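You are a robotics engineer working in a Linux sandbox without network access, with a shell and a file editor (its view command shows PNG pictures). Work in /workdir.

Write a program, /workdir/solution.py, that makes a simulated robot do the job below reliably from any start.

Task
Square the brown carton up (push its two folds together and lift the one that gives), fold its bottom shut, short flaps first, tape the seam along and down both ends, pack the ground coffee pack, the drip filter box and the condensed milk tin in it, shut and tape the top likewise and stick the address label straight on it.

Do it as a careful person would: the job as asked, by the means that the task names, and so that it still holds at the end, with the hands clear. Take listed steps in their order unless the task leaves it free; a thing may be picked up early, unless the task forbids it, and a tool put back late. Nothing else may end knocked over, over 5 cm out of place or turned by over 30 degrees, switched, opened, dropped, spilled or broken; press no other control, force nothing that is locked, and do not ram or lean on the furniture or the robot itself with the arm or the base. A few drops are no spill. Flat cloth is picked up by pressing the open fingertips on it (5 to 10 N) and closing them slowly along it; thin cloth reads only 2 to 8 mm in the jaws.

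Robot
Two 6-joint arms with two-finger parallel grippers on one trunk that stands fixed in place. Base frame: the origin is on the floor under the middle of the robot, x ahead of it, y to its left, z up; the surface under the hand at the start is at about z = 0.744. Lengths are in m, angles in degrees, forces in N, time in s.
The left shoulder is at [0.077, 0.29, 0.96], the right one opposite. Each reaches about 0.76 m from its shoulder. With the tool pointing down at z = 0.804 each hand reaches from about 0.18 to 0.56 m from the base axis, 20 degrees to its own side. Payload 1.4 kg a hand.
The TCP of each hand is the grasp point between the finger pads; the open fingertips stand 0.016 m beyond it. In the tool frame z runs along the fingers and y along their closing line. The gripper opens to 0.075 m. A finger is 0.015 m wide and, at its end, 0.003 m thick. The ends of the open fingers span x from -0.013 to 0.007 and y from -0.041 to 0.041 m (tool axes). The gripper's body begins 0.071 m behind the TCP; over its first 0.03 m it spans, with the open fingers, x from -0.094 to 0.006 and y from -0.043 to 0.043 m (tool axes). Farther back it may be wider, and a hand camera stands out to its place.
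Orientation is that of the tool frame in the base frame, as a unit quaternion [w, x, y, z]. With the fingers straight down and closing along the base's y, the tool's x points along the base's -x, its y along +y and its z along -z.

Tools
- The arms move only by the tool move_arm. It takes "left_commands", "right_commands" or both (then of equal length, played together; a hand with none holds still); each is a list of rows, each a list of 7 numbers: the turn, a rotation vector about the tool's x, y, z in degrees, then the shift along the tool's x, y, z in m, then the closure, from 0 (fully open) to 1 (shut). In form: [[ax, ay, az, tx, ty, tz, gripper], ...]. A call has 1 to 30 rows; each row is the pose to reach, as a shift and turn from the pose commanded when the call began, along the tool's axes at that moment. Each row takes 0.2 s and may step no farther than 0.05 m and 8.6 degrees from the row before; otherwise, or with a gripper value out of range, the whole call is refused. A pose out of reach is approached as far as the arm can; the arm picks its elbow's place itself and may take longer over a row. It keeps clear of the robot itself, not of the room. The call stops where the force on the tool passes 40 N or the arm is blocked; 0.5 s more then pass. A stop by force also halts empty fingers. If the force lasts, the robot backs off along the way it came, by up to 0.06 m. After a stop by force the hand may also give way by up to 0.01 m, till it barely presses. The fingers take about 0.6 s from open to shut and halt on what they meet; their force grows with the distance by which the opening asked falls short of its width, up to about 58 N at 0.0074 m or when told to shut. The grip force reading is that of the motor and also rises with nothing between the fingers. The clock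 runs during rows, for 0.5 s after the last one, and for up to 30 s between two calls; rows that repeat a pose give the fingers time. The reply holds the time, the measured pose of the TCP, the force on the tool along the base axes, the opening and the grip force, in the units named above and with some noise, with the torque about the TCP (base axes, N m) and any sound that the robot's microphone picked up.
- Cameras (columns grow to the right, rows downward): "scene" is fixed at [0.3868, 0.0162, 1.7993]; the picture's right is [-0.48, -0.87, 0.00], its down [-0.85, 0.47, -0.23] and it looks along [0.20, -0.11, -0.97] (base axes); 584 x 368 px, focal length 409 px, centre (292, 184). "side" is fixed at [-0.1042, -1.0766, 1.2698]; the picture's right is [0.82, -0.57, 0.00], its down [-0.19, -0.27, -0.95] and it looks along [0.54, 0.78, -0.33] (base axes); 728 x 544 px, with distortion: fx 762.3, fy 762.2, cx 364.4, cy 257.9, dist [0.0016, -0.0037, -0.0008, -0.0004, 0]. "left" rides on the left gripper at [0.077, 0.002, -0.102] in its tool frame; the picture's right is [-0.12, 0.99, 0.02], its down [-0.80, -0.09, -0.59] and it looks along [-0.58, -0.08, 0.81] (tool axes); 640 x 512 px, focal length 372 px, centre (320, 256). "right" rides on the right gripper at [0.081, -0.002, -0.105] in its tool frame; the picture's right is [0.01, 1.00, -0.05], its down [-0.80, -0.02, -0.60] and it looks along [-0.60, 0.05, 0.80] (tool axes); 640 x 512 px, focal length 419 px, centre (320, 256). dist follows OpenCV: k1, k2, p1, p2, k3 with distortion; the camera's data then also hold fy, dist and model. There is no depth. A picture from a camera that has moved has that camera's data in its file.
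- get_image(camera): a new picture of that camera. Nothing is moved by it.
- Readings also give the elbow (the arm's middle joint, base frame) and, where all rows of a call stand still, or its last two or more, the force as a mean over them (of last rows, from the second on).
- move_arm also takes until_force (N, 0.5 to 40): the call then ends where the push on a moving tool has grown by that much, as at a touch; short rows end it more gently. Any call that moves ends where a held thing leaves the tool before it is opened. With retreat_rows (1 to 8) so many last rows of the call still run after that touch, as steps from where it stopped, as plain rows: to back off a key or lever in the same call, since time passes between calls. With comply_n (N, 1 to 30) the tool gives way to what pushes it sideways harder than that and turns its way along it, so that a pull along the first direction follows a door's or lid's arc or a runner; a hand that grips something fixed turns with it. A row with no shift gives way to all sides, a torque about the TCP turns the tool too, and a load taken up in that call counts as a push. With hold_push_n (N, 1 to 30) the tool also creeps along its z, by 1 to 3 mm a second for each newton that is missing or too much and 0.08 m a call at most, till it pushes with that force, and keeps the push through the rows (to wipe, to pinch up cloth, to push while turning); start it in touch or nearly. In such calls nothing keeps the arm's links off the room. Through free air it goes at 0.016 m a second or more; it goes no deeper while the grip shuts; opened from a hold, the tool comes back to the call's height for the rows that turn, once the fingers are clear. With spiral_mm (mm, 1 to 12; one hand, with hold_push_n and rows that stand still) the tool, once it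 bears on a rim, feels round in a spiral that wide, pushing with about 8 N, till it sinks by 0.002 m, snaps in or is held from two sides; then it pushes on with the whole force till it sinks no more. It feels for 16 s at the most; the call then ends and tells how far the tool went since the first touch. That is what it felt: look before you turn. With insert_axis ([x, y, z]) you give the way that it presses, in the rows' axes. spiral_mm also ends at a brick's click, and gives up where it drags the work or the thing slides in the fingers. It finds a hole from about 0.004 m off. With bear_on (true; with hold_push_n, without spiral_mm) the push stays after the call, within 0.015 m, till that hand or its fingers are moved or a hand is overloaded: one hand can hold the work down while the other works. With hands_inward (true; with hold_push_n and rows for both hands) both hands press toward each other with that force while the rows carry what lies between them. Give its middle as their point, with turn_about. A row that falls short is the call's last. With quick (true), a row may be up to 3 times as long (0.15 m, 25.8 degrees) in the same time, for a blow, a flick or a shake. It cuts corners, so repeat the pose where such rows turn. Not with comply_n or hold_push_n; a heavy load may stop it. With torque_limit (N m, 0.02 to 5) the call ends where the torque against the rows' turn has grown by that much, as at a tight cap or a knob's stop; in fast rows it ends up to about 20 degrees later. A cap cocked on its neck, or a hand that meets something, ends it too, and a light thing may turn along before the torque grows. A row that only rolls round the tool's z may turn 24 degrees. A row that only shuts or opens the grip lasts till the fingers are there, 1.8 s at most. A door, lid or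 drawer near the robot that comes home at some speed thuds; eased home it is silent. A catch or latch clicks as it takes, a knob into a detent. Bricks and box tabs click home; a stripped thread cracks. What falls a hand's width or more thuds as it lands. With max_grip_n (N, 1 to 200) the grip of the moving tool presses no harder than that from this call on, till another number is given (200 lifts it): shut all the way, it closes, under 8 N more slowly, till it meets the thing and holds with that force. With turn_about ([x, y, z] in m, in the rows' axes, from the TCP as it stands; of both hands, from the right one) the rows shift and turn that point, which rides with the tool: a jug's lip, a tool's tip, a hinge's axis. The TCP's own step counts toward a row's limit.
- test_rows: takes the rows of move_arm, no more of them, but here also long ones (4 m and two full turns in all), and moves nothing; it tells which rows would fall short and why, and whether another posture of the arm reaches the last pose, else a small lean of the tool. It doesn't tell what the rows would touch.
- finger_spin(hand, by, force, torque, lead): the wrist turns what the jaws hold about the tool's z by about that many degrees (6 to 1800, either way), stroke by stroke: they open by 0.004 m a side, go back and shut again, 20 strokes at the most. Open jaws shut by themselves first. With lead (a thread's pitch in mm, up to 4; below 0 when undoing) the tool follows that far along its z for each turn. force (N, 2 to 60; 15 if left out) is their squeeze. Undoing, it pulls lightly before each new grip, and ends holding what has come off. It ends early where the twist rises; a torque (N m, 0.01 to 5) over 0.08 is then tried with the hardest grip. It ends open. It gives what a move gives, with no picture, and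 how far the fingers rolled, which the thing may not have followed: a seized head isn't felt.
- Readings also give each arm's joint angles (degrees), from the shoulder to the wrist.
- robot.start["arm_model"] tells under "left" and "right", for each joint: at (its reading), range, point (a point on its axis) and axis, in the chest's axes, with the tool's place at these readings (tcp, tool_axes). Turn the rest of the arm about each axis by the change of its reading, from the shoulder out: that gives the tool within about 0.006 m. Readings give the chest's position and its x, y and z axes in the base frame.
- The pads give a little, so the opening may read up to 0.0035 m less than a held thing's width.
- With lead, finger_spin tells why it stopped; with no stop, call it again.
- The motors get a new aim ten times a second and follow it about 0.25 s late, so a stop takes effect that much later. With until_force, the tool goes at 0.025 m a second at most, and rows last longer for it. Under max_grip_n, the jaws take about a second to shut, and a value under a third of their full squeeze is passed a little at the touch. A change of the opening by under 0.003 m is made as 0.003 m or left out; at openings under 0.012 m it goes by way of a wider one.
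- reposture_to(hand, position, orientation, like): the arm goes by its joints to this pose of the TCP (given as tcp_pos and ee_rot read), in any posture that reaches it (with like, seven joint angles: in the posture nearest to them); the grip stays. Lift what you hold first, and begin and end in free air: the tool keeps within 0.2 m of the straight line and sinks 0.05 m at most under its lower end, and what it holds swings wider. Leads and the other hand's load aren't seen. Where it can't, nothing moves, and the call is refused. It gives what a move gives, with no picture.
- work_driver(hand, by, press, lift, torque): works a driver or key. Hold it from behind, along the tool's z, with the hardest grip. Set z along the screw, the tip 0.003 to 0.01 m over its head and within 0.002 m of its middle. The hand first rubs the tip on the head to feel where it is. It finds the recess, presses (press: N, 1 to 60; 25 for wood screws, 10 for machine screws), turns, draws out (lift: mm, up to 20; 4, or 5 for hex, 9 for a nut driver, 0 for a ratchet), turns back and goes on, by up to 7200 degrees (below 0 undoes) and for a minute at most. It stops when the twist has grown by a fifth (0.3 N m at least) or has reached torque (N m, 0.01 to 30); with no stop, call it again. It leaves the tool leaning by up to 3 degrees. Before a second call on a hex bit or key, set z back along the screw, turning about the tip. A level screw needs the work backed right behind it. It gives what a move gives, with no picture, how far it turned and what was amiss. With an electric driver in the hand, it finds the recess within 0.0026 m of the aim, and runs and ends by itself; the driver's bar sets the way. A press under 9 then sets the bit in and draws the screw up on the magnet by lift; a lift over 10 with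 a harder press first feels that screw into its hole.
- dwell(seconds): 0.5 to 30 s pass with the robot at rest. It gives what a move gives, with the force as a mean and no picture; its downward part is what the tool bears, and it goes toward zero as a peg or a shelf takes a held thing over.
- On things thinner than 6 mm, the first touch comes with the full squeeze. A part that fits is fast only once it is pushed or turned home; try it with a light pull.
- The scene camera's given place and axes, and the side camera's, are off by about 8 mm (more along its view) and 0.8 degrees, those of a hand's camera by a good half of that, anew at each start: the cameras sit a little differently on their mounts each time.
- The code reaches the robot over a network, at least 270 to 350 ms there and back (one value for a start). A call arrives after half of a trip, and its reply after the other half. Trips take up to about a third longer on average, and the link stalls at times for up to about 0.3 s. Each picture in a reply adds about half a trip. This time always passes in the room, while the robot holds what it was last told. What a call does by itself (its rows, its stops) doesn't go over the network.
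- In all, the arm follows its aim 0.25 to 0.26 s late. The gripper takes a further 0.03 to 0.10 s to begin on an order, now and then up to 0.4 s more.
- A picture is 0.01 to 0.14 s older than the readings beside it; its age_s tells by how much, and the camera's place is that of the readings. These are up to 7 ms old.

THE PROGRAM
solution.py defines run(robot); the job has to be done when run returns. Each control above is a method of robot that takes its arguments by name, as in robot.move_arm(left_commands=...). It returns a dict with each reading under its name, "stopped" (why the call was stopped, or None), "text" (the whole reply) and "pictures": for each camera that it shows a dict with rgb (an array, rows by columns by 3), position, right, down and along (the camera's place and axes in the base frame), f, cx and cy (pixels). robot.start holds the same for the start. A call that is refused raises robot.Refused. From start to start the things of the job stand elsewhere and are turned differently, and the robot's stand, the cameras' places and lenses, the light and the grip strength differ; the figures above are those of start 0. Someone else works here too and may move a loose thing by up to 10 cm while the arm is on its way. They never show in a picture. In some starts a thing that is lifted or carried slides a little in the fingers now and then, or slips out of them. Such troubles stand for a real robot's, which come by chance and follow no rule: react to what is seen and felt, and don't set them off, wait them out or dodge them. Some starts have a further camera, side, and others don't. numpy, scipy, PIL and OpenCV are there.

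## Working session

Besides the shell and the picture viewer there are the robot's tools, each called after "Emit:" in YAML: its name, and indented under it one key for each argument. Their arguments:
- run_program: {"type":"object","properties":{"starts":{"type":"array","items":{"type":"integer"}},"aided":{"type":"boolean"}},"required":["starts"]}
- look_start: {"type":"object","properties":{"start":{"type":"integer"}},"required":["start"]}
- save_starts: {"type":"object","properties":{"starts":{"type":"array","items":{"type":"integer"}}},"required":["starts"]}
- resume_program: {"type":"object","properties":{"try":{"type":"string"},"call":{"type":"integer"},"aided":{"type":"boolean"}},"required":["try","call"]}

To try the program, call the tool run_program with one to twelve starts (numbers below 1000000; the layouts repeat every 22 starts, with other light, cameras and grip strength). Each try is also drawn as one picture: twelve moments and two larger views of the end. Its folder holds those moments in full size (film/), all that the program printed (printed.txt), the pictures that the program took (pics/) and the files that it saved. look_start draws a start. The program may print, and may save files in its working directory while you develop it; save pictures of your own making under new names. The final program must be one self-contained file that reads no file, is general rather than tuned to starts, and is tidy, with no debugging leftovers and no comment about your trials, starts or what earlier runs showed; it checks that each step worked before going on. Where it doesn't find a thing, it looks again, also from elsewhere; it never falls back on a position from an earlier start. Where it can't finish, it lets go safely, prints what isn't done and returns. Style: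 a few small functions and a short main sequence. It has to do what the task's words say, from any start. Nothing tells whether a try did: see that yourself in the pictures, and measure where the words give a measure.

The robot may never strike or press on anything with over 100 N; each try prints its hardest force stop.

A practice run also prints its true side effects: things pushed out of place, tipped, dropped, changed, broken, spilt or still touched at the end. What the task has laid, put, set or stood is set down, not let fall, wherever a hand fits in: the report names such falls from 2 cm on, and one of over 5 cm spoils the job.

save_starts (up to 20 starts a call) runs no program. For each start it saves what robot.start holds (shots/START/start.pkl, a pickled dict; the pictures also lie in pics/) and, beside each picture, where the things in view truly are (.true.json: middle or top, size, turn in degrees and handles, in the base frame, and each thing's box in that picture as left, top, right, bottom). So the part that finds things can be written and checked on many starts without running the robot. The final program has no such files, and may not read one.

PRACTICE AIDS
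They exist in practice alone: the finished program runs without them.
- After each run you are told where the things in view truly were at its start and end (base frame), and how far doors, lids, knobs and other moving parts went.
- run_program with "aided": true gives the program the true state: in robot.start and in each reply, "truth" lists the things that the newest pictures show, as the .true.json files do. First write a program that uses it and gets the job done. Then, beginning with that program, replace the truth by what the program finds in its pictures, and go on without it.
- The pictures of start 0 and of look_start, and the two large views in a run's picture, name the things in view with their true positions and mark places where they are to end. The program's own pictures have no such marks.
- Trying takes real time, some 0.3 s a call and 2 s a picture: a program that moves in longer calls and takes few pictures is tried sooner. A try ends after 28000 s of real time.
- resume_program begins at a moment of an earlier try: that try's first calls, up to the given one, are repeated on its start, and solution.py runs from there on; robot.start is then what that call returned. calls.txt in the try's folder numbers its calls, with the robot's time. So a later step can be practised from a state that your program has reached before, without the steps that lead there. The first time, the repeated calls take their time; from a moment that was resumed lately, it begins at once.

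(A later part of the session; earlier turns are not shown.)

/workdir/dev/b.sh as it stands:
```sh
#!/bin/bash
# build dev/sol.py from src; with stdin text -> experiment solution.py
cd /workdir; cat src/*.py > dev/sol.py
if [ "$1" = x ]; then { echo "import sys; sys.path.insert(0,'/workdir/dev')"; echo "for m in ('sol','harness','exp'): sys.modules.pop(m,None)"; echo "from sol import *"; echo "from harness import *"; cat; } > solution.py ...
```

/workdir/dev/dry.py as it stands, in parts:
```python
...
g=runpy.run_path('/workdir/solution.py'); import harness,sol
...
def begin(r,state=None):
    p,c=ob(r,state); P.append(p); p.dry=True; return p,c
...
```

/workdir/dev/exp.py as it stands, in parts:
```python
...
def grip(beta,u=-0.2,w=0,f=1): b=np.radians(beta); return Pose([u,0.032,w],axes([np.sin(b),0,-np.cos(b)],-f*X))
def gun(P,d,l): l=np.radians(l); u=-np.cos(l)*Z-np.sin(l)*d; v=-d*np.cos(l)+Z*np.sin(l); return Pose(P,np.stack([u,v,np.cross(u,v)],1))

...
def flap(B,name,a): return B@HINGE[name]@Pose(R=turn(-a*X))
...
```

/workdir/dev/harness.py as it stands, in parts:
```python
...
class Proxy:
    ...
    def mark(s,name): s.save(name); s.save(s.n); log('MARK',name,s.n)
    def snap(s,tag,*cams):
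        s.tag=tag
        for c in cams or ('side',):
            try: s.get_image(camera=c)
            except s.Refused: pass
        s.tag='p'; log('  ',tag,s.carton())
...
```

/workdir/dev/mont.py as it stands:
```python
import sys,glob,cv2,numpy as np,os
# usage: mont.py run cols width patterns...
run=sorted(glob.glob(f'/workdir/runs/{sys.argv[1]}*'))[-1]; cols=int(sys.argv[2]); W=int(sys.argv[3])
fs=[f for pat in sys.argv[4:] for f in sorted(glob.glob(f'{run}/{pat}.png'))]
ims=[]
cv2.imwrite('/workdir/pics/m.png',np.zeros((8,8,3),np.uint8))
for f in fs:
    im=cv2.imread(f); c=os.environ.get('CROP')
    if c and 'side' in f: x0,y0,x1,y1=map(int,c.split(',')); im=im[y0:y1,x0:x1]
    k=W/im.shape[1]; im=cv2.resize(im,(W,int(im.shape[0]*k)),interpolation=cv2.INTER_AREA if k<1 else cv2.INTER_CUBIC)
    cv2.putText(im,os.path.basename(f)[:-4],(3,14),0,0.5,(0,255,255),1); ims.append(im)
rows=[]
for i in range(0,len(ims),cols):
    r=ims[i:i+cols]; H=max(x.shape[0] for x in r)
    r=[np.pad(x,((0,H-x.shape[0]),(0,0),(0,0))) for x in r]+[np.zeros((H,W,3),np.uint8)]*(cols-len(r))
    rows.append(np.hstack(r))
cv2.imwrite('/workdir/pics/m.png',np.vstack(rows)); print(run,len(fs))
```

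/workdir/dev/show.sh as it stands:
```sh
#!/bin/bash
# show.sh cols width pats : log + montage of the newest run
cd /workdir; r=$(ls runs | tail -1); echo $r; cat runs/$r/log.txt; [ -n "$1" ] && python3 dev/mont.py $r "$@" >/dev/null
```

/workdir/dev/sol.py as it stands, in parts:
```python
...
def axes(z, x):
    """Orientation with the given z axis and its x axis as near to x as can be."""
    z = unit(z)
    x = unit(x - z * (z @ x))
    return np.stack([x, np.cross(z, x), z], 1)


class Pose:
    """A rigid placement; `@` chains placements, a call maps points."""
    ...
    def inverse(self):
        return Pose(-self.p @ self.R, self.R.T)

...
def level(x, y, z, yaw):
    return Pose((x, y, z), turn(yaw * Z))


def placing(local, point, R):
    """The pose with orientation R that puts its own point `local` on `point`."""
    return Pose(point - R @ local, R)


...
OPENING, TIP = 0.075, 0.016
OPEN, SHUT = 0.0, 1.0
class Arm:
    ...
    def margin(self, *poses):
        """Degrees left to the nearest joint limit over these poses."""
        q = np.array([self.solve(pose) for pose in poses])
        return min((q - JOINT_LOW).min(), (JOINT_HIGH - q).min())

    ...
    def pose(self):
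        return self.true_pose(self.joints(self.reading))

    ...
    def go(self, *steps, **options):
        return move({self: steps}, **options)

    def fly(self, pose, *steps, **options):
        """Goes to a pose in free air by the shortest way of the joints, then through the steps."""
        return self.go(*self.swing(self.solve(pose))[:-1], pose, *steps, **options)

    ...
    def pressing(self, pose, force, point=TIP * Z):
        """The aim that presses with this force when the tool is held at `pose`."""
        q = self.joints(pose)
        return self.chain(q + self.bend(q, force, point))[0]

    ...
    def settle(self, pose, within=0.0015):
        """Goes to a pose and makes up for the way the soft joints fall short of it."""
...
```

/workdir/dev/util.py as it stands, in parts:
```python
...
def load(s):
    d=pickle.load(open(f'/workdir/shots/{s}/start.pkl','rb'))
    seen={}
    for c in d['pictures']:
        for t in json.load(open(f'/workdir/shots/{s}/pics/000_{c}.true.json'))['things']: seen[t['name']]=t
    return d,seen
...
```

Emit:
resume_program:
  try: "035_start3"
  call: 137
  aided: true

```text
start 3: the program ran to its end; ended at 342 s after 27 calls; force stops 0; side effects: parcel phin broken; picture: runs/039_start3/film.png
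truly, at the start (base frame, m): brown carton middle [0.365, -0.091, 0.751], turned -83.0 degrees; ground coffee pack middle [0.311, 0.262, 0.77], turned -73.0 degrees; brown carton inside top [0.32, -0.096, 0.827], turned -83.0 degrees; drip filter box middle [0.309, 0.133, 0.784], turned -24.0 degrees; condensed milk tin middle [0.382, 0.287, 0.777], turned -39.0 degrees; address label middle [0.615, 0.224, 0.824], turned -56.0 degrees; brown carton left bottom flap middle [0.276, -0.066, 0.757], turned to 0.0 degrees (shut 90.0, open 0.0); brown carton front bottom flap middle [0.276, -0.102, 0.751], turned to 0.0 degrees (shut 90.0, open 0.0); brown carton left wall middle [0.36, -0.056, 0.757], turned to 2.0 degrees (shut 90.0, open 0.0); brown carton left top flap middle [0.445, -0.046, 0.757], turned to 0.0 degrees (shut 90.0, open 0.0); brown carton back bottom flap middle [0.295, -0.251, 0.76], turned to 0.0 degrees (shut 90.0, open 0.0); brown carton front top flap middle [0.453, -0.08, 0.751], turned to 0.0 degrees (shut 90.0, open 0.0); brown carton back wall middle [0.383, -0.24, 0.76], turned to 178.0 degrees (shut 90.0, open 0.0); brown carton right bottom flap middle [0.303, -0.285, 0.753], turned to -0.0 degrees (shut 90.0, open 0.0); brown carton right wall middle [0.387, -0.275, 0.753], turned to 2.0 degrees (shut 90.0, open 0.0); brown carton back top flap middle [0.471, -0.229, 0.76], turned to 0.0 degrees (shut 90.0, open 0.0)
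truly, at the end (base frame, m): brown carton middle [0.345, -0.094, 0.875], turned -53.0 degrees; ground coffee pack middle [0.311, 0.262, 0.77], turned -73.0 degrees; brown carton inside top [0.406, -0.047, 0.92], turned -53.0 degrees; drip filter box middle [0.487, 0.308, 0.784], turned 1.0 degrees; condensed milk tin middle [0.382, 0.287, 0.777], turned -39.0 degrees; address label middle [0.615, 0.224, 0.824], turned -56.0 degrees; brown carton front bottom flap middle [0.346, -0.093, 0.964], turned to 1.2 degrees (shut 90.0, open 0.0); brown carton left bottom flap middle [0.362, 0.008, 0.927], turned to 82.7 degrees (shut 90.0, open 0.0); brown carton left wall middle [0.34, 0.039, 0.875], turned to 87.5 degrees (shut 90.0, open 0.0); brown carton back bottom flap middle [0.452, -0.02, 0.956], turned to 38.0 degrees (shut 90.0, open 0.0); brown carton right bottom flap middle [0.454, -0.107, 0.923], turned to 88.4 degrees (shut 90.0, open 0.0); brown carton back wall middle [0.471, -0.005, 0.875], turned to 92.5 degrees (shut 90.0, open 0.0); brown carton right wall middle [0.476, -0.138, 0.875], turned to 87.5 degrees (shut 90.0, open 0.0); brown carton front top flap middle [0.345, -0.094, 0.787], turned to 0.1 degrees (shut 90.0, open 0.0); brown carton back top flap middle [0.47, -0.006, 0.787], turned to 1.4 degrees (shut 90.0, open 0.0); brown carton right top flap middle [0.476, -0.138, 0.79], turned to 0.0 degrees (shut 90.0, open 0.0)
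truly, parts that move: brown carton left bottom flap turns from 90 (shut) to 0 (open) degrees: 0 at the start, 0 to 88.7 on the way, 82.7 at the end; brown carton front bottom flap turns from 90 (shut) to 0 (open) degrees: 0 at the start, -1.3 to 14.1 on the way, 1.2 at the end; brown carton left wall turns from 90 (shut) to 0 (open) degrees: 2 at the start, 2 to 89 on the way, 87.5 at the end; brown carton left top flap turns from 90 (shut) to 0 (open) degrees: 0 at the start, 0 to 0 on the way, -0 at the end; brown carton back bottom flap turns from 90 (shut) to 0 (open) degrees: 0 at the start, -0.5 to 79 on the way, 38 at the end; brown carton front top flap turns from 90 (shut) to 0 (open) degrees: 0 at the start, -0.7 to 3 on the way, 0.1 at the end; brown carton back wall turns from 90 (shut) to 0 (open) degrees: 178 at the start, 91 to 178 on the way, 92.5 at the end; brown carton right bottom flap turns from 90 (shut) to 0 (open) degrees: -0 at the start, -0 to 96.4 on the way, 88.4 at the end
```

```bash
cd /workdir; CROP=130,40,620,450 dev/show.sh 4 330 '*_side'
```

```text
039_start3
#138 r 463,-155,919 d=1,-1,-2/1 F=6,-1,-1 g=0
#139 l 298,-29,1025 d=5,-4,0/1 F=0,0,-2 g=23
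#140 l 317,65,985 d=-3,3,-5/1 F=0,1,-2 g=0
#141 l 356,11,944 d=5,-9,14/4 F=1,-3,5 g=0 | r 468,-158,921 d=5,-3,-1/2 F=-7,-1,-1 g=0
   a [338,-95,876 yaw -53 tilt 90] lbf=73 lw=87 rbf=74
0.009447219606180168 -0.015396615958191959
#143 r 404,-77,1013 d=0,-1,-1/1 F=5,2,2 g=75
#144 r 382,-51,920 d=-5,0,6/1 F=0,-3,5 g=75
   b [338,-95,875 yaw -53 tilt 90] btf=1 lbf=85 lw=87 rbf=96
MARK both 145
[39, 26, 6] [np.float64(0.05), np.float64(0.035)]
#146 l 376,118,1001 d=0,5,-6/3 F=-1,0,2 g=45
   c [339,-95,875 yaw -53 tilt 90] btf=1 lbf=85 lw=87 rbf=96
#148 l 404,68,977 d=-4,0,-6/1 F=-3,2,-1 g=45
#149 l 409,69,978 d=0,1,-4/1 F=1,2,0 g=2
#150 l 378,49,968 d=1,4,0/4 F=-1,1,5 g=3
   d [348,-96,877 yaw -51 tilt 90] bbf=39 btf=3 lbf=85 lw=87 rbf=96
#152 r 389,-106,994 d=3,1,-3/1 F=0,0,-2 g=75
#153 r 493,-160,1007 d=4,5,4/2 F=-4,-1,-1 g=0
#154 l 361,33,933 d=0,-2,10/4 F=2,0,5 g=2
   d [335,-101,876 yaw -54 tilt 90] bbf=79 btf=1 fbf=-1 ftf=3 lbf=89 lw=88 rbf=89
#156 l 381,49,971 d=2,3,2/1 F=1,0,0 g=2
#157 r 291,-127,991 d=-6,-3,-2/2 F=2,1,1 g=0
MARK back 157
#158 r 361,-79,982 d=-19,-14,-10/5 F=-6,-6,-2 g=0
   e [367,-81,877 yaw -48 tilt 90] bbf=42 btf=1 fbf=10 lbf=84 lw=88 rbf=88
#160 r 358,-82,933 d=-12,-10,-5/4 F=-2,-2,6 g=0
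   e [371,-79,876 yaw -47 tilt 90] bbf=42 btf=2 fbf=14 lbf=85 lw=88 rbf=88
#162 r 335,-98,1027 d=5,4,1/2 F=1,-1,-2 g=0
#163 l 332,85,999 d=4,-2,9/2 F=1,0,2 g=23
   f [345,-94,875 yaw -53 tilt 90] bbf=38 btf=1 fbf=1 lbf=83 lw=88 rbf=88
MARK end 164
```

View /workdir/pics/m.png

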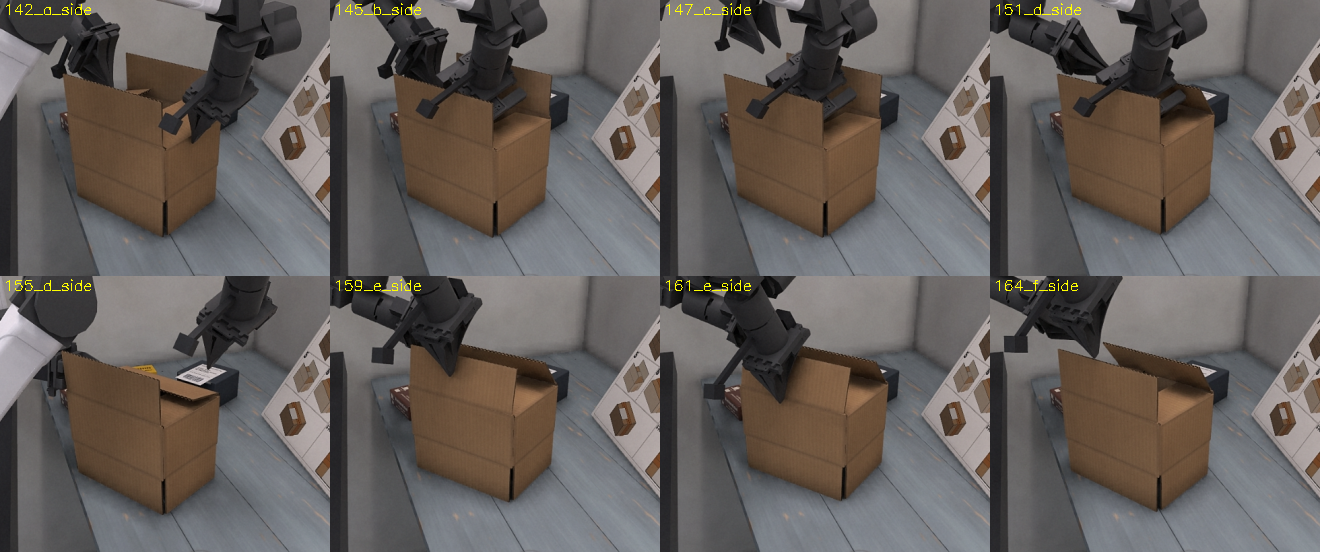

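```bash
cd /workdir
dev/b.sh x <<'E'
from exp import *
def run(robot):
    p,c=begin(robot,('039','end')); L,R=c.arms
    B=level(0.345,-0.094,c.table+0.179,-53)@Pose([0.003,0.076,0]); ex,ey=B.R[:,0],B.R[:,1]; tip=[-.003,0,TIP]
    G0=level(0.5,-0.448,c.table+0.029,-31)@Pose([0.141,-0.05,0]); H=grip(25,-0.2,-0.004); P=G0@H
    R.go(R.aim+[0.05,-0.2,-0.03]); R.fly(P+0.1*Z,OPEN,P+0.03*Z)
    def hold(a,out=0): return flap(B,'front',a)@Pose([-0.097,0,0.055],axes([1,0,-0.45],-Z))@Pose([0,0,-out])
    L.go(0.4,hold(0,0.06)); L.go(hold(0),speed=0.08); L.go(SHUT,SHUT)
    roll=lambda a,b:[hold(x) for x in np.linspace(a,b,6)]
    L.go(*roll(0,45),speed=0.05); p.snap('a'); L.go(*roll(45,80),speed=0.05); p.snap('a'); L.go(*roll(80,40),speed=0.05); L.go(0.7,0.7,hold(40,0.06)); p.snap('a')
    R.go(P,speed=0.05); R.settle(P); R.go(SHUT,SHUT,max_grip_n=200); H=G0.inverse()@R.pose
    G1=level(0.46,-0.45,c.table+0.029,-90)@Pose([0.141,-0.05,0])
    R.go(R.aim+0.05*Z,G1@H+0.05*Z,speed=0.1); R.go(G1@H,speed=0.04); R.go(OPEN,OPEN,R.aim+0.1*Z)
    H=grip(22,-0.2,-0.004,-1); P=G1@H
    R.fly(P+0.1*Z,P+0.03*Z); R.go(P,speed=0.05); R.go(SHUT,SHUT); H=G1.inverse()@R.pose; H.p[1]=0.032; c.H=H
    R.load=(5.0,H.inverse()([-0.1,0.05,0])); R.go(P+0.15*Z,speed=0.1); p.mark('gun')
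    t=p.T['brown carton']; B=level(*t['centre'][:2],c.table+0.179,t['yaw'])@Pose([0.002,0.076,0]); ex=B.R[:,0]
    at=lambda x,z:placing(tip,B([x,0,z]),axes(-Z+0.8*ex,-ex))
    L.go(OPEN,at(-0.13,0.09),at(-0.04,0.075)); L.go(at(-0.04,0.006),L.pressing(at(-0.04,0.006),-20*Z),speed=0.05); p.snap('b'); p.mark('press')
    L.go(L.aim+0.04*ex,speed=0.03); p.snap('c'); L.go(L.aim-0.08*ex,speed=0.03); p.snap('c')
    p.mark('end')
E
python3 dev/dry.py; grep -v '^#\|^  ' /tmp/dry/log.txt
```

```text
dry ok 193
MARK gun 186
MARK press 189
MARK end 193
```

Emit:
resume_program:
  try: "039_start3"
  call: 164
  aided: true

```text
start 3: the program ran to its end; ended at 406 s after 30 calls; force stops 0; side effects: parcel phin broken; parcel is still touched; parcel left bottom is still touched; parcel front bottom is still touched; parcel gun is still touched; picture: runs/040_start3/film.png
truly, at the start (base frame, m): brown carton middle [0.365, -0.091, 0.751], turned -83.0 degrees; ground coffee pack middle [0.311, 0.262, 0.77], turned -73.0 degrees; brown carton inside top [0.32, -0.096, 0.827], turned -83.0 degrees; drip filter box middle [0.309, 0.133, 0.784], turned -24.0 degrees; condensed milk tin middle [0.382, 0.287, 0.777], turned -39.0 degrees; address label middle [0.615, 0.224, 0.824], turned -56.0 degrees; brown carton left bottom flap middle [0.276, -0.066, 0.757], turned to 0.0 degrees (shut 90.0, open 0.0); brown carton front bottom flap middle [0.276, -0.102, 0.751], turned to 0.0 degrees (shut 90.0, open 0.0); brown carton left wall middle [0.36, -0.056, 0.757], turned to 2.0 degrees (shut 90.0, open 0.0); brown carton left top flap middle [0.445, -0.046, 0.757], turned to 0.0 degrees (shut 90.0, open 0.0); brown carton back bottom flap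 middle [0.295, -0.251, 0.76], turned to 0.0 degrees (shut 90.0, open 0.0); brown carton front top flap middle [0.453, -0.08, 0.751], turned to 0.0 degrees (shut 90.0, open 0.0); brown carton back wall middle [0.383, -0.24, 0.76], turned to 178.0 degrees (shut 90.0, open 0.0); brown carton right bottom flap middle [0.303, -0.285, 0.753], turned to -0.0 degrees (shut 90.0, open 0.0); brown carton right wall middle [0.387, -0.275, 0.753], turned to 2.0 degrees (shut 90.0, open 0.0); brown carton back top flap middle [0.471, -0.229, 0.76], turned to 0.0 degrees (shut 90.0, open 0.0)
truly, at the end (base frame, m): brown carton middle [0.355, -0.067, 0.886], turned -48.0 degrees; ground coffee pack middle [0.311, 0.262, 0.77], turned -73.0 degrees; brown carton inside top [0.408, -0.011, 0.93], turned -48.0 degrees; drip filter box middle [0.487, 0.308, 0.784], turned 1.0 degrees; condensed milk tin middle [0.382, 0.287, 0.777], turned -39.0 degrees; address label middle [0.615, 0.224, 0.824], turned -56.0 degrees; brown carton left bottom flap middle [0.359, 0.042, 0.923], turned to 93.0 degrees (shut 90.0, open 0.0); brown carton front bottom flap middle [0.367, -0.044, 0.966], turned to 38.9 degrees (shut 90.0, open 0.0); red tape gun middle [0.461, -0.445, 0.924], turned -90.0 degrees; brown carton back bottom flap middle [0.448, 0.029, 0.968], turned to 33.7 degrees (shut 90.0, open 0.0); brown carton right bottom flap middle [0.458, -0.065, 0.943], turned to 85.7 degrees (shut 90.0, open 0.0); brown carton back wall middle [0.469, 0.036, 0.886], turned to 90.5 degrees (shut 90.0, open 0.0); brown carton front top flap middle [0.364, -0.072, 0.798], turned to 4.5 degrees (shut 90.0, open 0.0); brown carton left top flap middle [0.343, 0.06, 0.79], turned to -0.0 degrees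 (shut 90.0, open 0.0); brown carton right wall middle [0.487, -0.097, 0.898], turned to 89.5 degrees (shut 90.0, open 0.0); brown carton back top flap middle [0.476, 0.029, 0.798], turned to -0.1 degrees (shut 90.0, open 0.0)
truly, parts that move: brown carton left bottom flap turns from 90 (shut) to 0 (open) degrees: 0 at the start, 0 to 98.8 on the way, 93 at the end; brown carton front bottom flap turns from 90 (shut) to 0 (open) degrees: 0 at the start, -1.3 to 77.8 on the way, 38.9 at the end; brown carton left wall turns from 90 (shut) to 0 (open) degrees: 2 at the start, 2 to 91.1 on the way, 89.5 at the end; brown carton left top flap turns from 90 (shut) to 0 (open) degrees: 0 at the start, 0 to 0 on the way, -0 at the end; brown carton back bottom flap turns from 90 (shut) to 0 (open) degrees: 0 at the start, -0.5 to 79 on the way, 33.7 at the end; brown carton front top flap turns from 90 (shut) to 0 (open) degrees: 0 at the start, -0.7 to 14.3 on the way, 4.5 at the end; brown carton back wall turns from 90 (shut) to 0 (open) degrees: 178 at the start, 88.9 to 178 on the way, 90.5 at the end; brown carton right bottom flap turns from 90 (shut) to 0 (open) degrees: -0 at the start, -0 to 96.4 on the way, 85.7 at the end
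```

```bash
cd /workdir; CROP=130,40,620,450 dev/show.sh 3 330 '*_side'
```

```text
040_start3
#165 r 381,-303,996 d=1,-2,0/2 F=-3,1,-2 g=0
#166 r 433,-431,799 d=-7,2,-1/2 F=0,0,2 g=74
#167 l 259,27,1005 d=3,2,1/2 F=-1,1,-2 g=45
#168 l 286,-13,974 d=-1,4,-6/2 F=-1,2,-2 g=45
#169 l 288,-17,978 d=-1,1,-2/1 F=0,3,0 g=2
#170 l 324,6,964 d=4,2,1/3 F=0,0,4 g=2
   a [354,-96,879 yaw -51 tilt 90] bbf=27 fbf=42 lbf=85 lw=91 rbf=87
#172 l 336,14,932 d=4,0,-1/2 F=1,0,3 g=2
   a [353,-98,877 yaw -51 tilt 90] bbf=31 fbf=78 ftf=1 lbf=89 lw=91 rbf=89
#174 l 316,1,968 d=-2,-1,1/1 F=1,0,0 g=2
#175 l 305,55,988 d=7,0,4/2 F=2,-1,0 g=23
   a [342,-101,875 yaw -53 tilt 90] bbf=31 fbf=38 ftf=1 lbf=85 lw=90 rbf=86
#177 r 440,-431,770 d=-1,2,0/1 F=0,0,2 g=74
#178 r 440,-431,770 d=0,2,0/1 F=0,0,2 g=74
#179 r 440,-432,771 d=0,2,1/1 F=0,-1,1 g=74
#180 r 439,-435,770 d=-1,-1,0/0 F=-4,2,2 g=22
#181 r 438,-384,817 d=-2,7,-3/4 F=-6,1,-3 g=22
#182 r 436,-391,771 d=-4,0,2/1 F=-1,0,2 g=22
#183 r 447,-394,866 d=8,-3,-4/1 F=0,0,-2 g=75
#184 r 438,-392,803 d=-4,-1,3/1 F=0,0,1 g=75
#185 r 442,-393,772 d=0,-2,2/1 F=0,0,2 g=75
#186 r 441,-392,771 d=-1,-1,0/1 F=-3,0,1 g=22
#187 r 446,-391,920 d=1,8,-12/4 F=0,0,-6 g=22
MARK gun 187
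#188 l 372,-14,1008 d=0,1,-2/1 F=-1,3,-2 g=75
#189 l 360,-16,925 d=17,-32,33/11 F=-1,3,21 g=75
   b [359,-82,875 yaw -54 tilt 90] bbf=40 fbf=40 lbf=91 lw=90 rbf=86
MARK press 190
#191 l 351,-28,918 d=-14,-14,19/7 F=-9,10,29 g=75
   c [343,-94,873 yaw -54 tilt 89] bbf=34 fbf=40 ftf=14 lbf=99 lw=89 rbf=86
#193 l 345,2,931 d=26,-45,41/15 F=4,-4,17 g=75
   c [355,-67,886 yaw -48 tilt 90] bbf=34 fbf=39 ftf=4 lbf=93 lw=90 rbf=86
MARK end 194
```

View /workdir/pics/m.png

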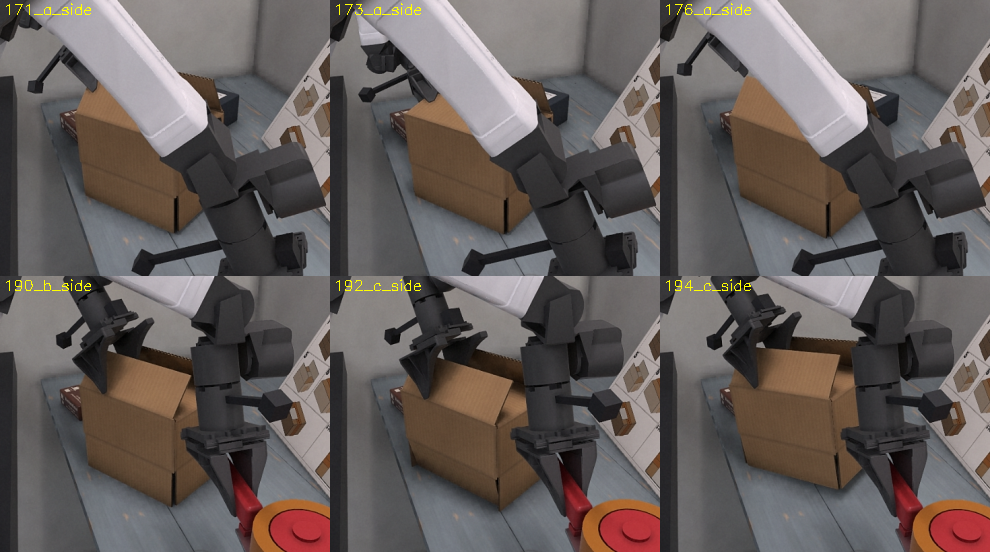

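```bash
cd /workdir; dev/b.sh x <<'E'
from exp import *
def run(robot):
    p,c=begin(robot,('040','gun')); L,R=c.arms; tip=[-.003,0,TIP]
    R.go(R.aim+[0.05,-0.1,0])
    B=level(0.342,-0.101,c.table+0.179,-53)@Pose([0.002,0.085,0]); ex=B.R[:,0]
    at=lambda x,z:placing(tip,B([x,0,z]),axes(-Z+0.8*ex,-ex))
    L.go(OPEN,at(-0.13,0.09),at(-0.04,0.078)); p.snap('a','left'); L.go(at(-0.04,0.004),L.pressing(at(-0.04,0.004),-15*Z),speed=0.05); p.snap('b','side','left'); p.mark('press')
    L.go(L.aim+0.03*ex,speed=0.03); p.snap('c'); L.go(L.aim-0.06*ex,speed=0.03); p.snap('c')
    p.mark('end')
E
python3 dev/dry.py
```

```text
dry ok 197
```

Emit:
resume_program:
  try: "040_start3"
  call: 187
  aided: true

```text
start 3: the program ran to its end; ended at 407 s after 10 calls; force stops 0; side effects: parcel phin broken; parcel back bottom is still touched; parcel front bottom is still touched; parcel gun is still touched; picture: runs/041_start3/film.png
truly, at the start (base frame, m): brown carton middle [0.365, -0.091, 0.751], turned -83.0 degrees; ground coffee pack middle [0.311, 0.262, 0.77], turned -73.0 degrees; brown carton inside top [0.32, -0.096, 0.827], turned -83.0 degrees; drip filter box middle [0.309, 0.133, 0.784], turned -24.0 degrees; condensed milk tin middle [0.382, 0.287, 0.777], turned -39.0 degrees; address label middle [0.615, 0.224, 0.824], turned -56.0 degrees; brown carton left bottom flap middle [0.276, -0.066, 0.757], turned to 0.0 degrees (shut 90.0, open 0.0); brown carton front bottom flap middle [0.276, -0.102, 0.751], turned to 0.0 degrees (shut 90.0, open 0.0); brown carton left wall middle [0.36, -0.056, 0.757], turned to 2.0 degrees (shut 90.0, open 0.0); brown carton left top flap middle [0.445, -0.046, 0.757], turned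 to 0.0 degrees (shut 90.0, open 0.0); brown carton back bottom flap middle [0.295, -0.251, 0.76], turned to 0.0 degrees (shut 90.0, open 0.0); brown carton front top flap middle [0.453, -0.08, 0.751], turned to 0.0 degrees (shut 90.0, open 0.0); brown carton back wall middle [0.383, -0.24, 0.76], turned to 178.0 degrees (shut 90.0, open 0.0); brown carton right bottom flap middle [0.303, -0.285, 0.753], turned to -0.0 degrees (shut 90.0, open 0.0); brown carton right wall middle [0.387, -0.275, 0.753], turned to 2.0 degrees (shut 90.0, open 0.0); brown carton back top flap middle [0.471, -0.229, 0.76], turned to 0.0 degrees (shut 90.0, open 0.0)
truly, at the end (base frame, m): brown carton middle [0.333, -0.088, 0.886], turned -53.0 degrees; ground coffee pack middle [0.311, 0.262, 0.77], turned -73.0 degrees; brown carton inside top [0.392, -0.038, 0.93], turned -53.0 degrees; drip filter box middle [0.487, 0.308, 0.784], turned 1.0 degrees; condensed milk tin middle [0.382, 0.287, 0.777], turned -39.0 degrees; address label middle [0.615, 0.224, 0.824], turned -56.0 degrees; brown carton left bottom flap middle [0.347, 0.021, 0.925], turned to 89.7 degrees (shut 90.0, open 0.0); brown carton back bottom flap middle [0.422, -0.014, 0.937], turned to 89.0 degrees (shut 90.0, open 0.0); brown carton front bottom flap middle [0.36, -0.061, 0.936], turned to 90.0 degrees (shut 90.0, open 0.0); red tape gun middle [0.514, -0.545, 0.932], turned -91.0 degrees; brown carton left wall middle [0.327, 0.047, 0.874], turned to 90.0 degrees (shut 90.0, open 0.0); brown carton back wall middle [0.456, 0.005, 0.886], turned to 90.0 degrees (shut 90.0, open 0.0); brown carton right bottom flap middle [0.436, -0.096, 0.94], turned to 89.7 degrees (shut 90.0, open 0.0); brown carton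 right wall middle [0.462, -0.13, 0.897], turned to 90.0 degrees (shut 90.0, open 0.0); brown carton back top flap middle [0.461, -0.003, 0.797], turned to 0.4 degrees (shut 90.0, open 0.0); brown carton front top flap middle [0.339, -0.095, 0.797], turned to 1.1 degrees (shut 90.0, open 0.0)
truly, parts that move: brown carton left bottom flap turns from 90 (shut) to 0 (open) degrees: 0 at the start, 0 to 90 on the way, 89.7 at the end; brown carton front bottom flap turns from 90 (shut) to 0 (open) degrees: 0 at the start, 0 to 90.3 on the way, 90 at the end; brown carton left wall turns from 90 (shut) to 0 (open) degrees: 2 at the start, 2 to 91.1 on the way, 90 at the end; brown carton left top flap turns from 90 (shut) to 0 (open) degrees: 0 at the start, 0 to 0 on the way, 0 at the end; brown carton back bottom flap turns from 90 (shut) to 0 (open) degrees: 0 at the start, 0 to 90.3 on the way, 89 at the end; brown carton front top flap turns from 90 (shut) to 0 (open) degrees: 0 at the start, 0 to 1.2 on the way, 1.1 at the end; brown carton back wall turns from 90 (shut) to 0 (open) degrees: 178 at the start, 88.9 to 178 on the way, 90 at the end; brown carton right bottom flap turns from 90 (shut) to 0 (open) degrees: -0 at the start, -0 to 90 on the way, 89.7 at the end
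```

```bash
cd /workdir; CROP=130,40,620,450 dev/show.sh 3 330 '*_side' '*_left'
```

```text
041_start3
#188 r 495,-493,926 d=-1,8,-9/3 F=-6,1,-5 g=22
#189 l 377,-9,1013 d=-2,1,1/1 F=-2,3,-2 g=75 | r 494,-493,926  F=-6,1,-4 g=22
   a [342,-101,875 yaw -53 tilt 90] bbf=31 fbf=38 ftf=1 lbf=85 lw=90 rbf=86
#191 l 383,-18,936 d=25,-30,37/12 F=1,-1,16 g=74 | r 494,-493,926  F=-7,1,-6 g=22
   b [343,-100,875 yaw -53 tilt 90] bbf=82 btf=1 fbf=85 lbf=89 lw=90 rbf=89
MARK press 193
#194 l 386,-22,927 d=11,-11,24/6 F=-6,10,24 g=74 | r 494,-493,926  F=-8,1,-5 g=22
   c [342,-100,875 yaw -53 tilt 90] bbf=90 fbf=90 lbf=90 lw=90 rbf=90
#196 l 370,0,939 d=29,-36,41/14 F=2,-5,14 g=74 | r 494,-493,926  F=-7,0,-5 g=22
   c [333,-88,886 yaw -53 tilt 90] bbf=89 fbf=90 ftf=1 lbf=90 lw=90 rbf=90
MARK end 197
```

View /workdir/pics/m.png

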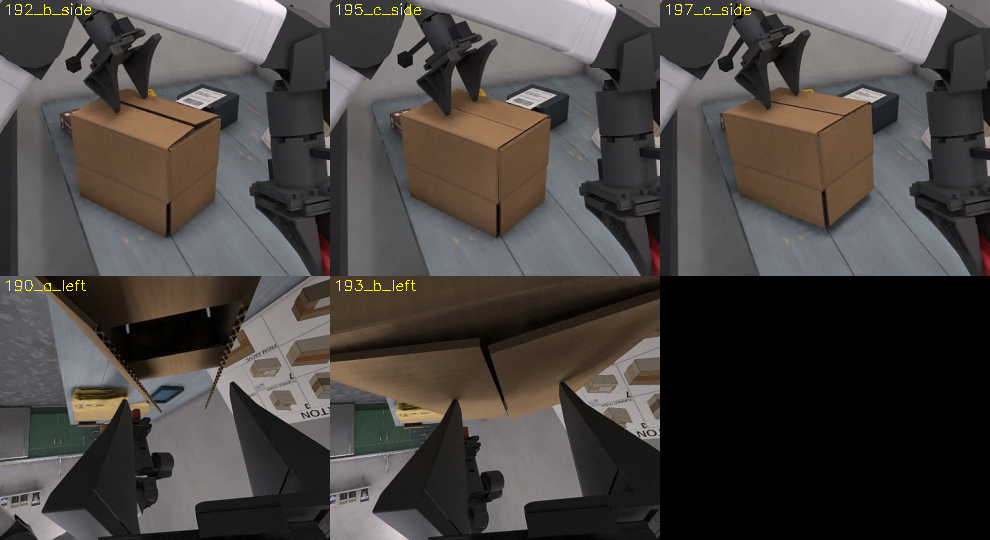

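```bash
cd /workdir
dev/b.sh x <<'E'
from exp import *
def run(robot):
    p,c=begin(robot,('041',195)); L,R=c.arms; H=c.H; ro=H.inverse().p
    B=level(0.342,-0.100,c.table+0.181,-53)@Pose([0,0.075,0]); ex=B.R[:,0]; R.load=(6.3,R.load[1])
    def at(x,z,l,F=0*Z): return R.pressing(gun(B([x,0,z]),-ex,l)@H,F,ro)
    def rep(tag,*cams):
        p.snap(tag,*cams); g=p.T['red tape gun']; G=R.pose@H.inverse()
        log('   roller',I(B.inverse()(G.p)*1000),'gun err',I((g['centre']-G([-0.141,0.05,0]))@B.R*1000),[k for k in p.T if 'tape' in k and k!='red tape gun'])
    R.fly(at(0.2,0.0,15),at(0.15,-0.05,15)); rep('a')
    R.go(at(0.1243,-0.05,15),at(0.1243,-0.05,15,-5*ex),speed=0.04); rep('b'); p.mark('wall')
    R.go(at(0.1243,-0.01,15,-5*ex+Z),speed=0.03); rep('c')
    arc=[at(0.1118+0.0125*np.cos(a),0.0125*np.sin(a),15,-5*(np.cos(a)*ex+np.sin(a)*Z)) for a in np.radians([0,30,60,90])]
    R.go(*arc,speed=0.03); rep('d')
    R.go(at(0.07,0.0125,5,-6*Z-ex),speed=0.03); rep('e')
    R.go(at(0.07,0.06,5),speed=0.03); rep('f')
    p.mark('end')
E
python3 dev/dry.py
```

```text
dry ok 207
```

Emit:
resume_program:
  try: "041_start3"
  call: 195
  aided: true

```text
start 3: the program ran to its end; ended at 422 s after 12 calls; force stops 0; side effects: parcel phin broken; parcel back bottom is still touched; parcel front bottom is still touched; parcel gun is still touched; picture: runs/042_start3/film.png
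truly, at the start (base frame, m): brown carton middle [0.365, -0.091, 0.751], turned -83.0 degrees; ground coffee pack middle [0.311, 0.262, 0.77], turned -73.0 degrees; brown carton inside top [0.32, -0.096, 0.827], turned -83.0 degrees; drip filter box middle [0.309, 0.133, 0.784], turned -24.0 degrees; condensed milk tin middle [0.382, 0.287, 0.777], turned -39.0 degrees; address label middle [0.615, 0.224, 0.824], turned -56.0 degrees; brown carton left bottom flap middle [0.276, -0.066, 0.757], turned to 0.0 degrees (shut 90.0, open 0.0); brown carton front bottom flap middle [0.276, -0.102, 0.751], turned to 0.0 degrees (shut 90.0, open 0.0); brown carton left wall middle [0.36, -0.056, 0.757], turned to 2.0 degrees (shut 90.0, open 0.0); brown carton left top flap middle [0.445, -0.046, 0.757], turned to 0.0 degrees (shut 90.0, open 0.0); brown carton back bottom flap middle [0.295, -0.251, 0.76], turned to 0.0 degrees (shut 90.0, open 0.0); brown carton front top flap middle [0.453, -0.08, 0.751], turned to 0.0 degrees (shut 90.0, open 0.0); brown carton back wall middle [0.383, -0.24, 0.76], turned to 178.0 degrees (shut 90.0, open 0.0); brown carton right bottom flap middle [0.303, -0.285, 0.753], turned to -0.0 degrees (shut 90.0, open 0.0); brown carton right wall middle [0.387, -0.275, 0.753], turned to 2.0 degrees (shut 90.0, open 0.0); brown carton back top flap middle [0.471, -0.229, 0.76], turned to 0.0 degrees (shut 90.0, open 0.0)
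truly, at the end (base frame, m): brown carton middle [0.342, -0.1, 0.875], turned -53.0 degrees; ground coffee pack middle [0.311, 0.262, 0.77], turned -73.0 degrees; brown carton inside top [0.404, -0.054, 0.92], turned -53.0 degrees; drip filter box middle [0.487, 0.308, 0.784], turned 1.0 degrees; condensed milk tin middle [0.382, 0.287, 0.777], turned -39.0 degrees; address label middle [0.615, 0.224, 0.824], turned -56.0 degrees; brown carton left bottom flap middle [0.359, 0.005, 0.922], turned to 90.0 degrees (shut 90.0, open 0.0); brown carton back bottom flap middle [0.434, -0.031, 0.926], turned to 90.3 degrees (shut 90.0, open 0.0); brown carton front bottom flap middle [0.373, -0.077, 0.926], turned to 90.3 degrees (shut 90.0, open 0.0); red tape gun middle [0.465, -0.132, 1.148], turned -24.0 degrees; brown carton left wall middle [0.336, 0.035, 0.875], turned to 90.1 degrees (shut 90.0, open 0.0); brown carton back wall middle [0.465, -0.008, 0.875], turned to 89.9 degrees (shut 90.0, open 0.0); brown carton right bottom flap middle [0.448, -0.113, 0.922], turned to 90.0 degrees (shut 90.0, open 0.0); brown carton right wall middle [0.471, -0.143, 0.875], turned to 90.1 degrees (shut 90.0, open 0.0); brown carton back top flap middle [0.465, -0.008, 0.787], turned to 0.6 degrees (shut 90.0, open 0.0); brown carton front top flap middle [0.343, -0.1, 0.787], turned to 0.9 degrees (shut 90.0, open 0.0)
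truly, parts that move: brown carton left bottom flap turns from 90 (shut) to 0 (open) degrees: 0 at the start, 0 to 90 on the way, 90 at the end; brown carton front bottom flap turns from 90 (shut) to 0 (open) degrees: 0 at the start, 0 to 90.3 on the way, 90.3 at the end; brown carton left wall turns from 90 (shut) to 0 (open) degrees: 2 at the start, 2 to 90.3 on the way, 90.1 at the end; brown carton left top flap turns from 90 (shut) to 0 (open) degrees: 0 at the start, 0 to 0 on the way, 0 at the end; brown carton back bottom flap turns from 90 (shut) to 0 (open) degrees: 0 at the start, 0 to 90.3 on the way, 90.3 at the end; brown carton front top flap turns from 90 (shut) to 0 (open) degrees: 0 at the start, 0 to 1.2 on the way, 0.9 at the end; brown carton back wall turns from 90 (shut) to 0 (open) degrees: 178 at the start, 89.7 to 178 on the way, 89.9 at the end; brown carton right bottom flap turns from 90 (shut) to 0 (open) degrees: -0 at the start, -0 to 90 on the way, 90 at the end
```

```bash
cd /workdir; CROP=180,60,560,400 dev/show.sh 3 400 '*_side'
```

```text
042_start3
#196 l 386,-21,927  F=-6,9,25 g=74 | r 479,-155,1077 d=-14,0,-30/7 F=4,2,-3 g=22
   a [342,-100,875 yaw -53 tilt 90] bbf=90 fbf=90 lbf=90 lw=90 rbf=90
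   roller 150,-4,-49 gun err -6,5,10 []
#198 l 386,-21,927  F=-5,10,26 g=74 | r 469,-135,1085 d=7,-21,-12/8 F=4,-5,-4 g=22 heard: rip
   b [342,-100,875 yaw -53 tilt 90] bbf=90 fbf=90 lbf=90 lw=90 rbf=90
   roller 131,5,-41 gun err -4,-1,4 []
MARK wall 199
#200 l 386,-21,927  F=-5,9,25 g=74 | r 464,-118,1137 d=2,-4,-5/2 F=-2,-1,-4 g=22 heard: rip
   c [342,-100,875 yaw -53 tilt 90] bbf=90 fbf=90 lbf=90 lw=90 rbf=90
   roller 95,25,10 gun err -9,0,4 []
#202 l 386,-22,927  F=-5,9,26 g=74 | r 457,-123,1136 d=-5,4,-7/3 F=0,-1,-3 g=22 heard: rip
   d [342,-100,875 yaw -53 tilt 90] bbf=90 fbf=90 lbf=90 lw=90 rbf=90
   roller 102,-1,10 gun err -6,0,5 []
#204 l 386,-22,927  F=-4,9,25 g=74 | r 455,-124,1136 d=1,-5,-3/1 F=-2,-1,-3 g=22 heard: rip
   e [342,-100,875 yaw -53 tilt 90] bbf=90 fbf=90 lbf=90 lw=90 rbf=90
   roller 74,-5,9 gun err -12,1,4 []
#206 l 386,-22,927  F=-6,8,25 g=74 | r 457,-120,1200 d=-6,-2,-15/4 F=-2,-1,-7 g=22
   f [342,-100,875 yaw -53 tilt 90] bbf=90 fbf=90 lbf=90 lw=90 rbf=90
   roller 73,9,73 gun err -9,1,4 []
MARK end 207
```

View /workdir/pics/m.png

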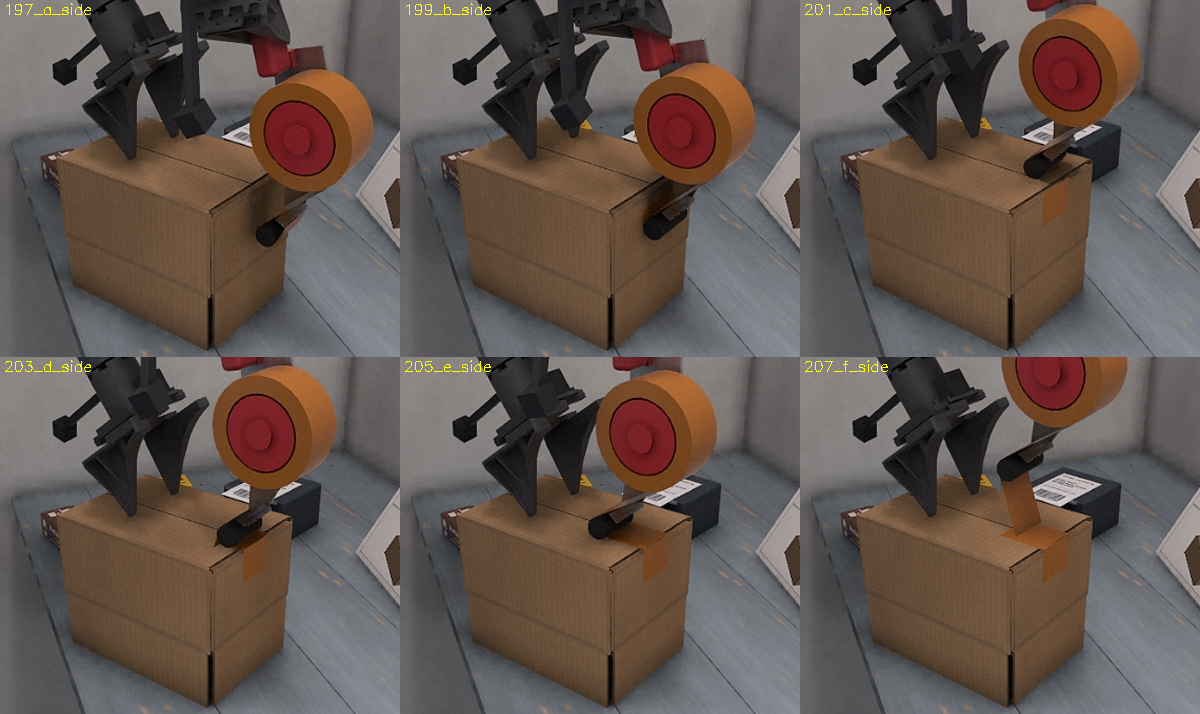

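```bash
cd /workdir
dev/b.sh x <<'E'
from exp import *
def run(robot):
    p,c=begin(robot,('042',205)); L,R=c.arms; H=c.H; ro=H.inverse().p
    B=level(0.342,-0.100,c.table+0.181,-53)@Pose([0,0.075,0]); ex,ey=B.R[:,0],B.R[:,1]
    def at(x,z,l,F=0*Z): return R.pressing(gun(B([x,0,z]),-ex,l)@H,F,ro)
    def rep(tag,*cams):
        p.snap(tag,*cams); g=p.T['red tape gun']; G=R.pose@H.inverse()
        log('   roller',I(B.inverse()(G.p)*1000),'gun err',I((g['centre']-G([-0.141,0.05,0]))@B.R*1000),[k for k in p.T if 'tape' in k and k!='red tape gun'])
    R.go(at(0.02,0.0125,3,-5*Z),speed=0.03)
    L.go(L.pose+0.01*Z,speed=0.04); rep('a')
    V=Pose(B([-0.13,0.17,0.03]),axes(0.3*ex-0.25*ey-Z,-0.5*ex+ey)); log(L.margin(V))
    L.go(L.pose+0.04*Z+0.1*ey-0.05*ex); L.fly(V)
    R.go(at(-0.04,0.0125,25,-3*Z),at(-0.095,0.0125,55,-2*Z),speed=0.04,spin=15); rep('b','side','left'); p.mark('edge')
    arc=[at(-0.1118-0.0125*np.sin(a),0.0125*np.cos(a),62,1.0*(np.sin(a)*ex-np.cos(a)*Z)) for a in np.radians([0,30,60,90])]
    R.go(*arc,at(-0.1243,-0.025,62,ex),speed=0.03); rep('c','left')
    R.go(at(-0.1243,-0.06,62,ex),speed=0.03); rep('d','side','left'); p.mark('down')
    for l in (40,20):
        R.go(at(-0.1243,-0.06,l,ex),speed=0.04,spin=15); rep('e','left')
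    R.go(at(-0.19,-0.04,30),speed=0.04,spin=15); rep('f','left')
    p.mark('end')
E
python3 dev/dry.py; grep -v '^#\|^  ' /tmp/dry/log.txt
```

```text
dry ok 225
21.135732109684383
MARK edge 214
MARK down 219
MARK end 225
```

Emit:
resume_program:
  try: "042_start3"
  call: 205
  aided: true

```text
start 3: the program ran to its end; ended at 456 s after 20 calls; force stops 0; side effects: parcel phin broken; parcel gun is still touched; picture: runs/043_start3/film.png
truly, at the start (base frame, m): brown carton middle [0.365, -0.091, 0.751], turned -83.0 degrees; ground coffee pack middle [0.311, 0.262, 0.77], turned -73.0 degrees; brown carton inside top [0.32, -0.096, 0.827], turned -83.0 degrees; drip filter box middle [0.309, 0.133, 0.784], turned -24.0 degrees; condensed milk tin middle [0.382, 0.287, 0.777], turned -39.0 degrees; address label middle [0.615, 0.224, 0.824], turned -56.0 degrees; brown carton left bottom flap middle [0.276, -0.066, 0.757], turned to 0.0 degrees (shut 90.0, open 0.0); brown carton front bottom flap middle [0.276, -0.102, 0.751], turned to 0.0 degrees (shut 90.0, open 0.0); brown carton left wall middle [0.36, -0.056, 0.757], turned to 2.0 degrees (shut 90.0, open 0.0); brown carton left top flap middle [0.445, -0.046, 0.757], turned to 0.0 degrees (shut 90.0, open 0.0); brown carton back bottom flap middle [0.295, -0.251, 0.76], turned to 0.0 degrees (shut 90.0, open 0.0); brown carton front top flap middle [0.453, -0.08, 0.751], turned to 0.0 degrees (shut 90.0, open 0.0); brown carton back wall middle [0.383, -0.24, 0.76], turned to 178.0 degrees (shut 90.0, open 0.0); brown carton right bottom flap middle [0.303, -0.285, 0.753], turned to -0.0 degrees (shut 90.0, open 0.0); brown carton right wall middle [0.387,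 -0.275, 0.753], turned to 2.0 degrees (shut 90.0, open 0.0); brown carton back top flap middle [0.471, -0.229, 0.76], turned to 0.0 degrees (shut 90.0, open 0.0)
truly, at the end (base frame, m): brown carton middle [0.354, -0.115, 0.875], turned -52.0 degrees; ground coffee pack middle [0.311, 0.262, 0.77], turned -73.0 degrees; brown carton inside top [0.415, -0.068, 0.92], turned -52.0 degrees; drip filter box middle [0.487, 0.308, 0.784], turned 1.0 degrees; address label middle [0.615, 0.224, 0.824], turned -56.0 degrees; red tape gun middle [0.264, 0.121, 1.042], turned -49.0 degrees; brown carton left bottom flap middle [0.37, -0.009, 0.922], turned to 89.9 degrees (shut 90.0, open 0.0); brown carton left wall middle [0.347, 0.021, 0.875], turned to 90.1 degrees (shut 90.0, open 0.0); brown carton back wall middle [0.475, -0.021, 0.875], turned to 89.9 degrees (shut 90.0, open 0.0); brown carton back bottom flap middle [0.445, -0.044, 0.926], turned to 90.3 degrees (shut 90.0, open 0.0); brown carton left top flap middle [0.346, 0.021, 0.79], turned to -0.0 degrees (shut 90.0, open 0.0); brown carton back top flap middle [0.475, -0.021, 0.787], turned to 0.6 degrees (shut 90.0, open 0.0); brown carton front bottom flap middle [0.384, -0.092, 0.926], turned to 90.3 degrees (shut 90.0, open 0.0); label feeder middle [0.636, 0.239, 0.786], turned -56.0 degrees; brown carton right bottom flap middle [0.46, -0.126, 0.922], turned to 90.0 degrees (shut 90.0, open 0.0); brown carton right wall middle [0.483, -0.156, 0.875], turned to 90.1 degrees (shut 90.0, open 0.0)
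truly, parts that move: brown carton left bottom flap turns from 90 (shut) to 0 (open) degrees: 0 at the start, 0 to 90 on the way, 89.9 at the end; brown carton front bottom flap turns from 90 (shut) to 0 (open) degrees: 0 at the start, 0 to 90.3 on the way, 90.3 at the end; brown carton left wall turns from 90 (shut) to 0 (open) degrees: 2 at the start, 2 to 90.1 on the way, 90.1 at the end; brown carton left top flap turns from 90 (shut) to 0 (open) degrees: 0 at the start, 0 to 0 on the way, -0 at the end; brown carton back bottom flap turns from 90 (shut) to 0 (open) degrees: 0 at the start, 0 to 90.3 on the way, 90.3 at the end; brown carton front top flap turns from 90 (shut) to 0 (open) degrees: 0 at the start, 0 to 1 on the way, 0.9 at the end; brown carton back wall turns from 90 (shut) to 0 (open) degrees: 178 at the start, 89.9 to 178 on the way, 89.9 at the end; brown carton right bottom flap turns from 90 (shut) to 0 (open) degrees: -0 at the start, -0 to 90 on the way, 90 at the end
```

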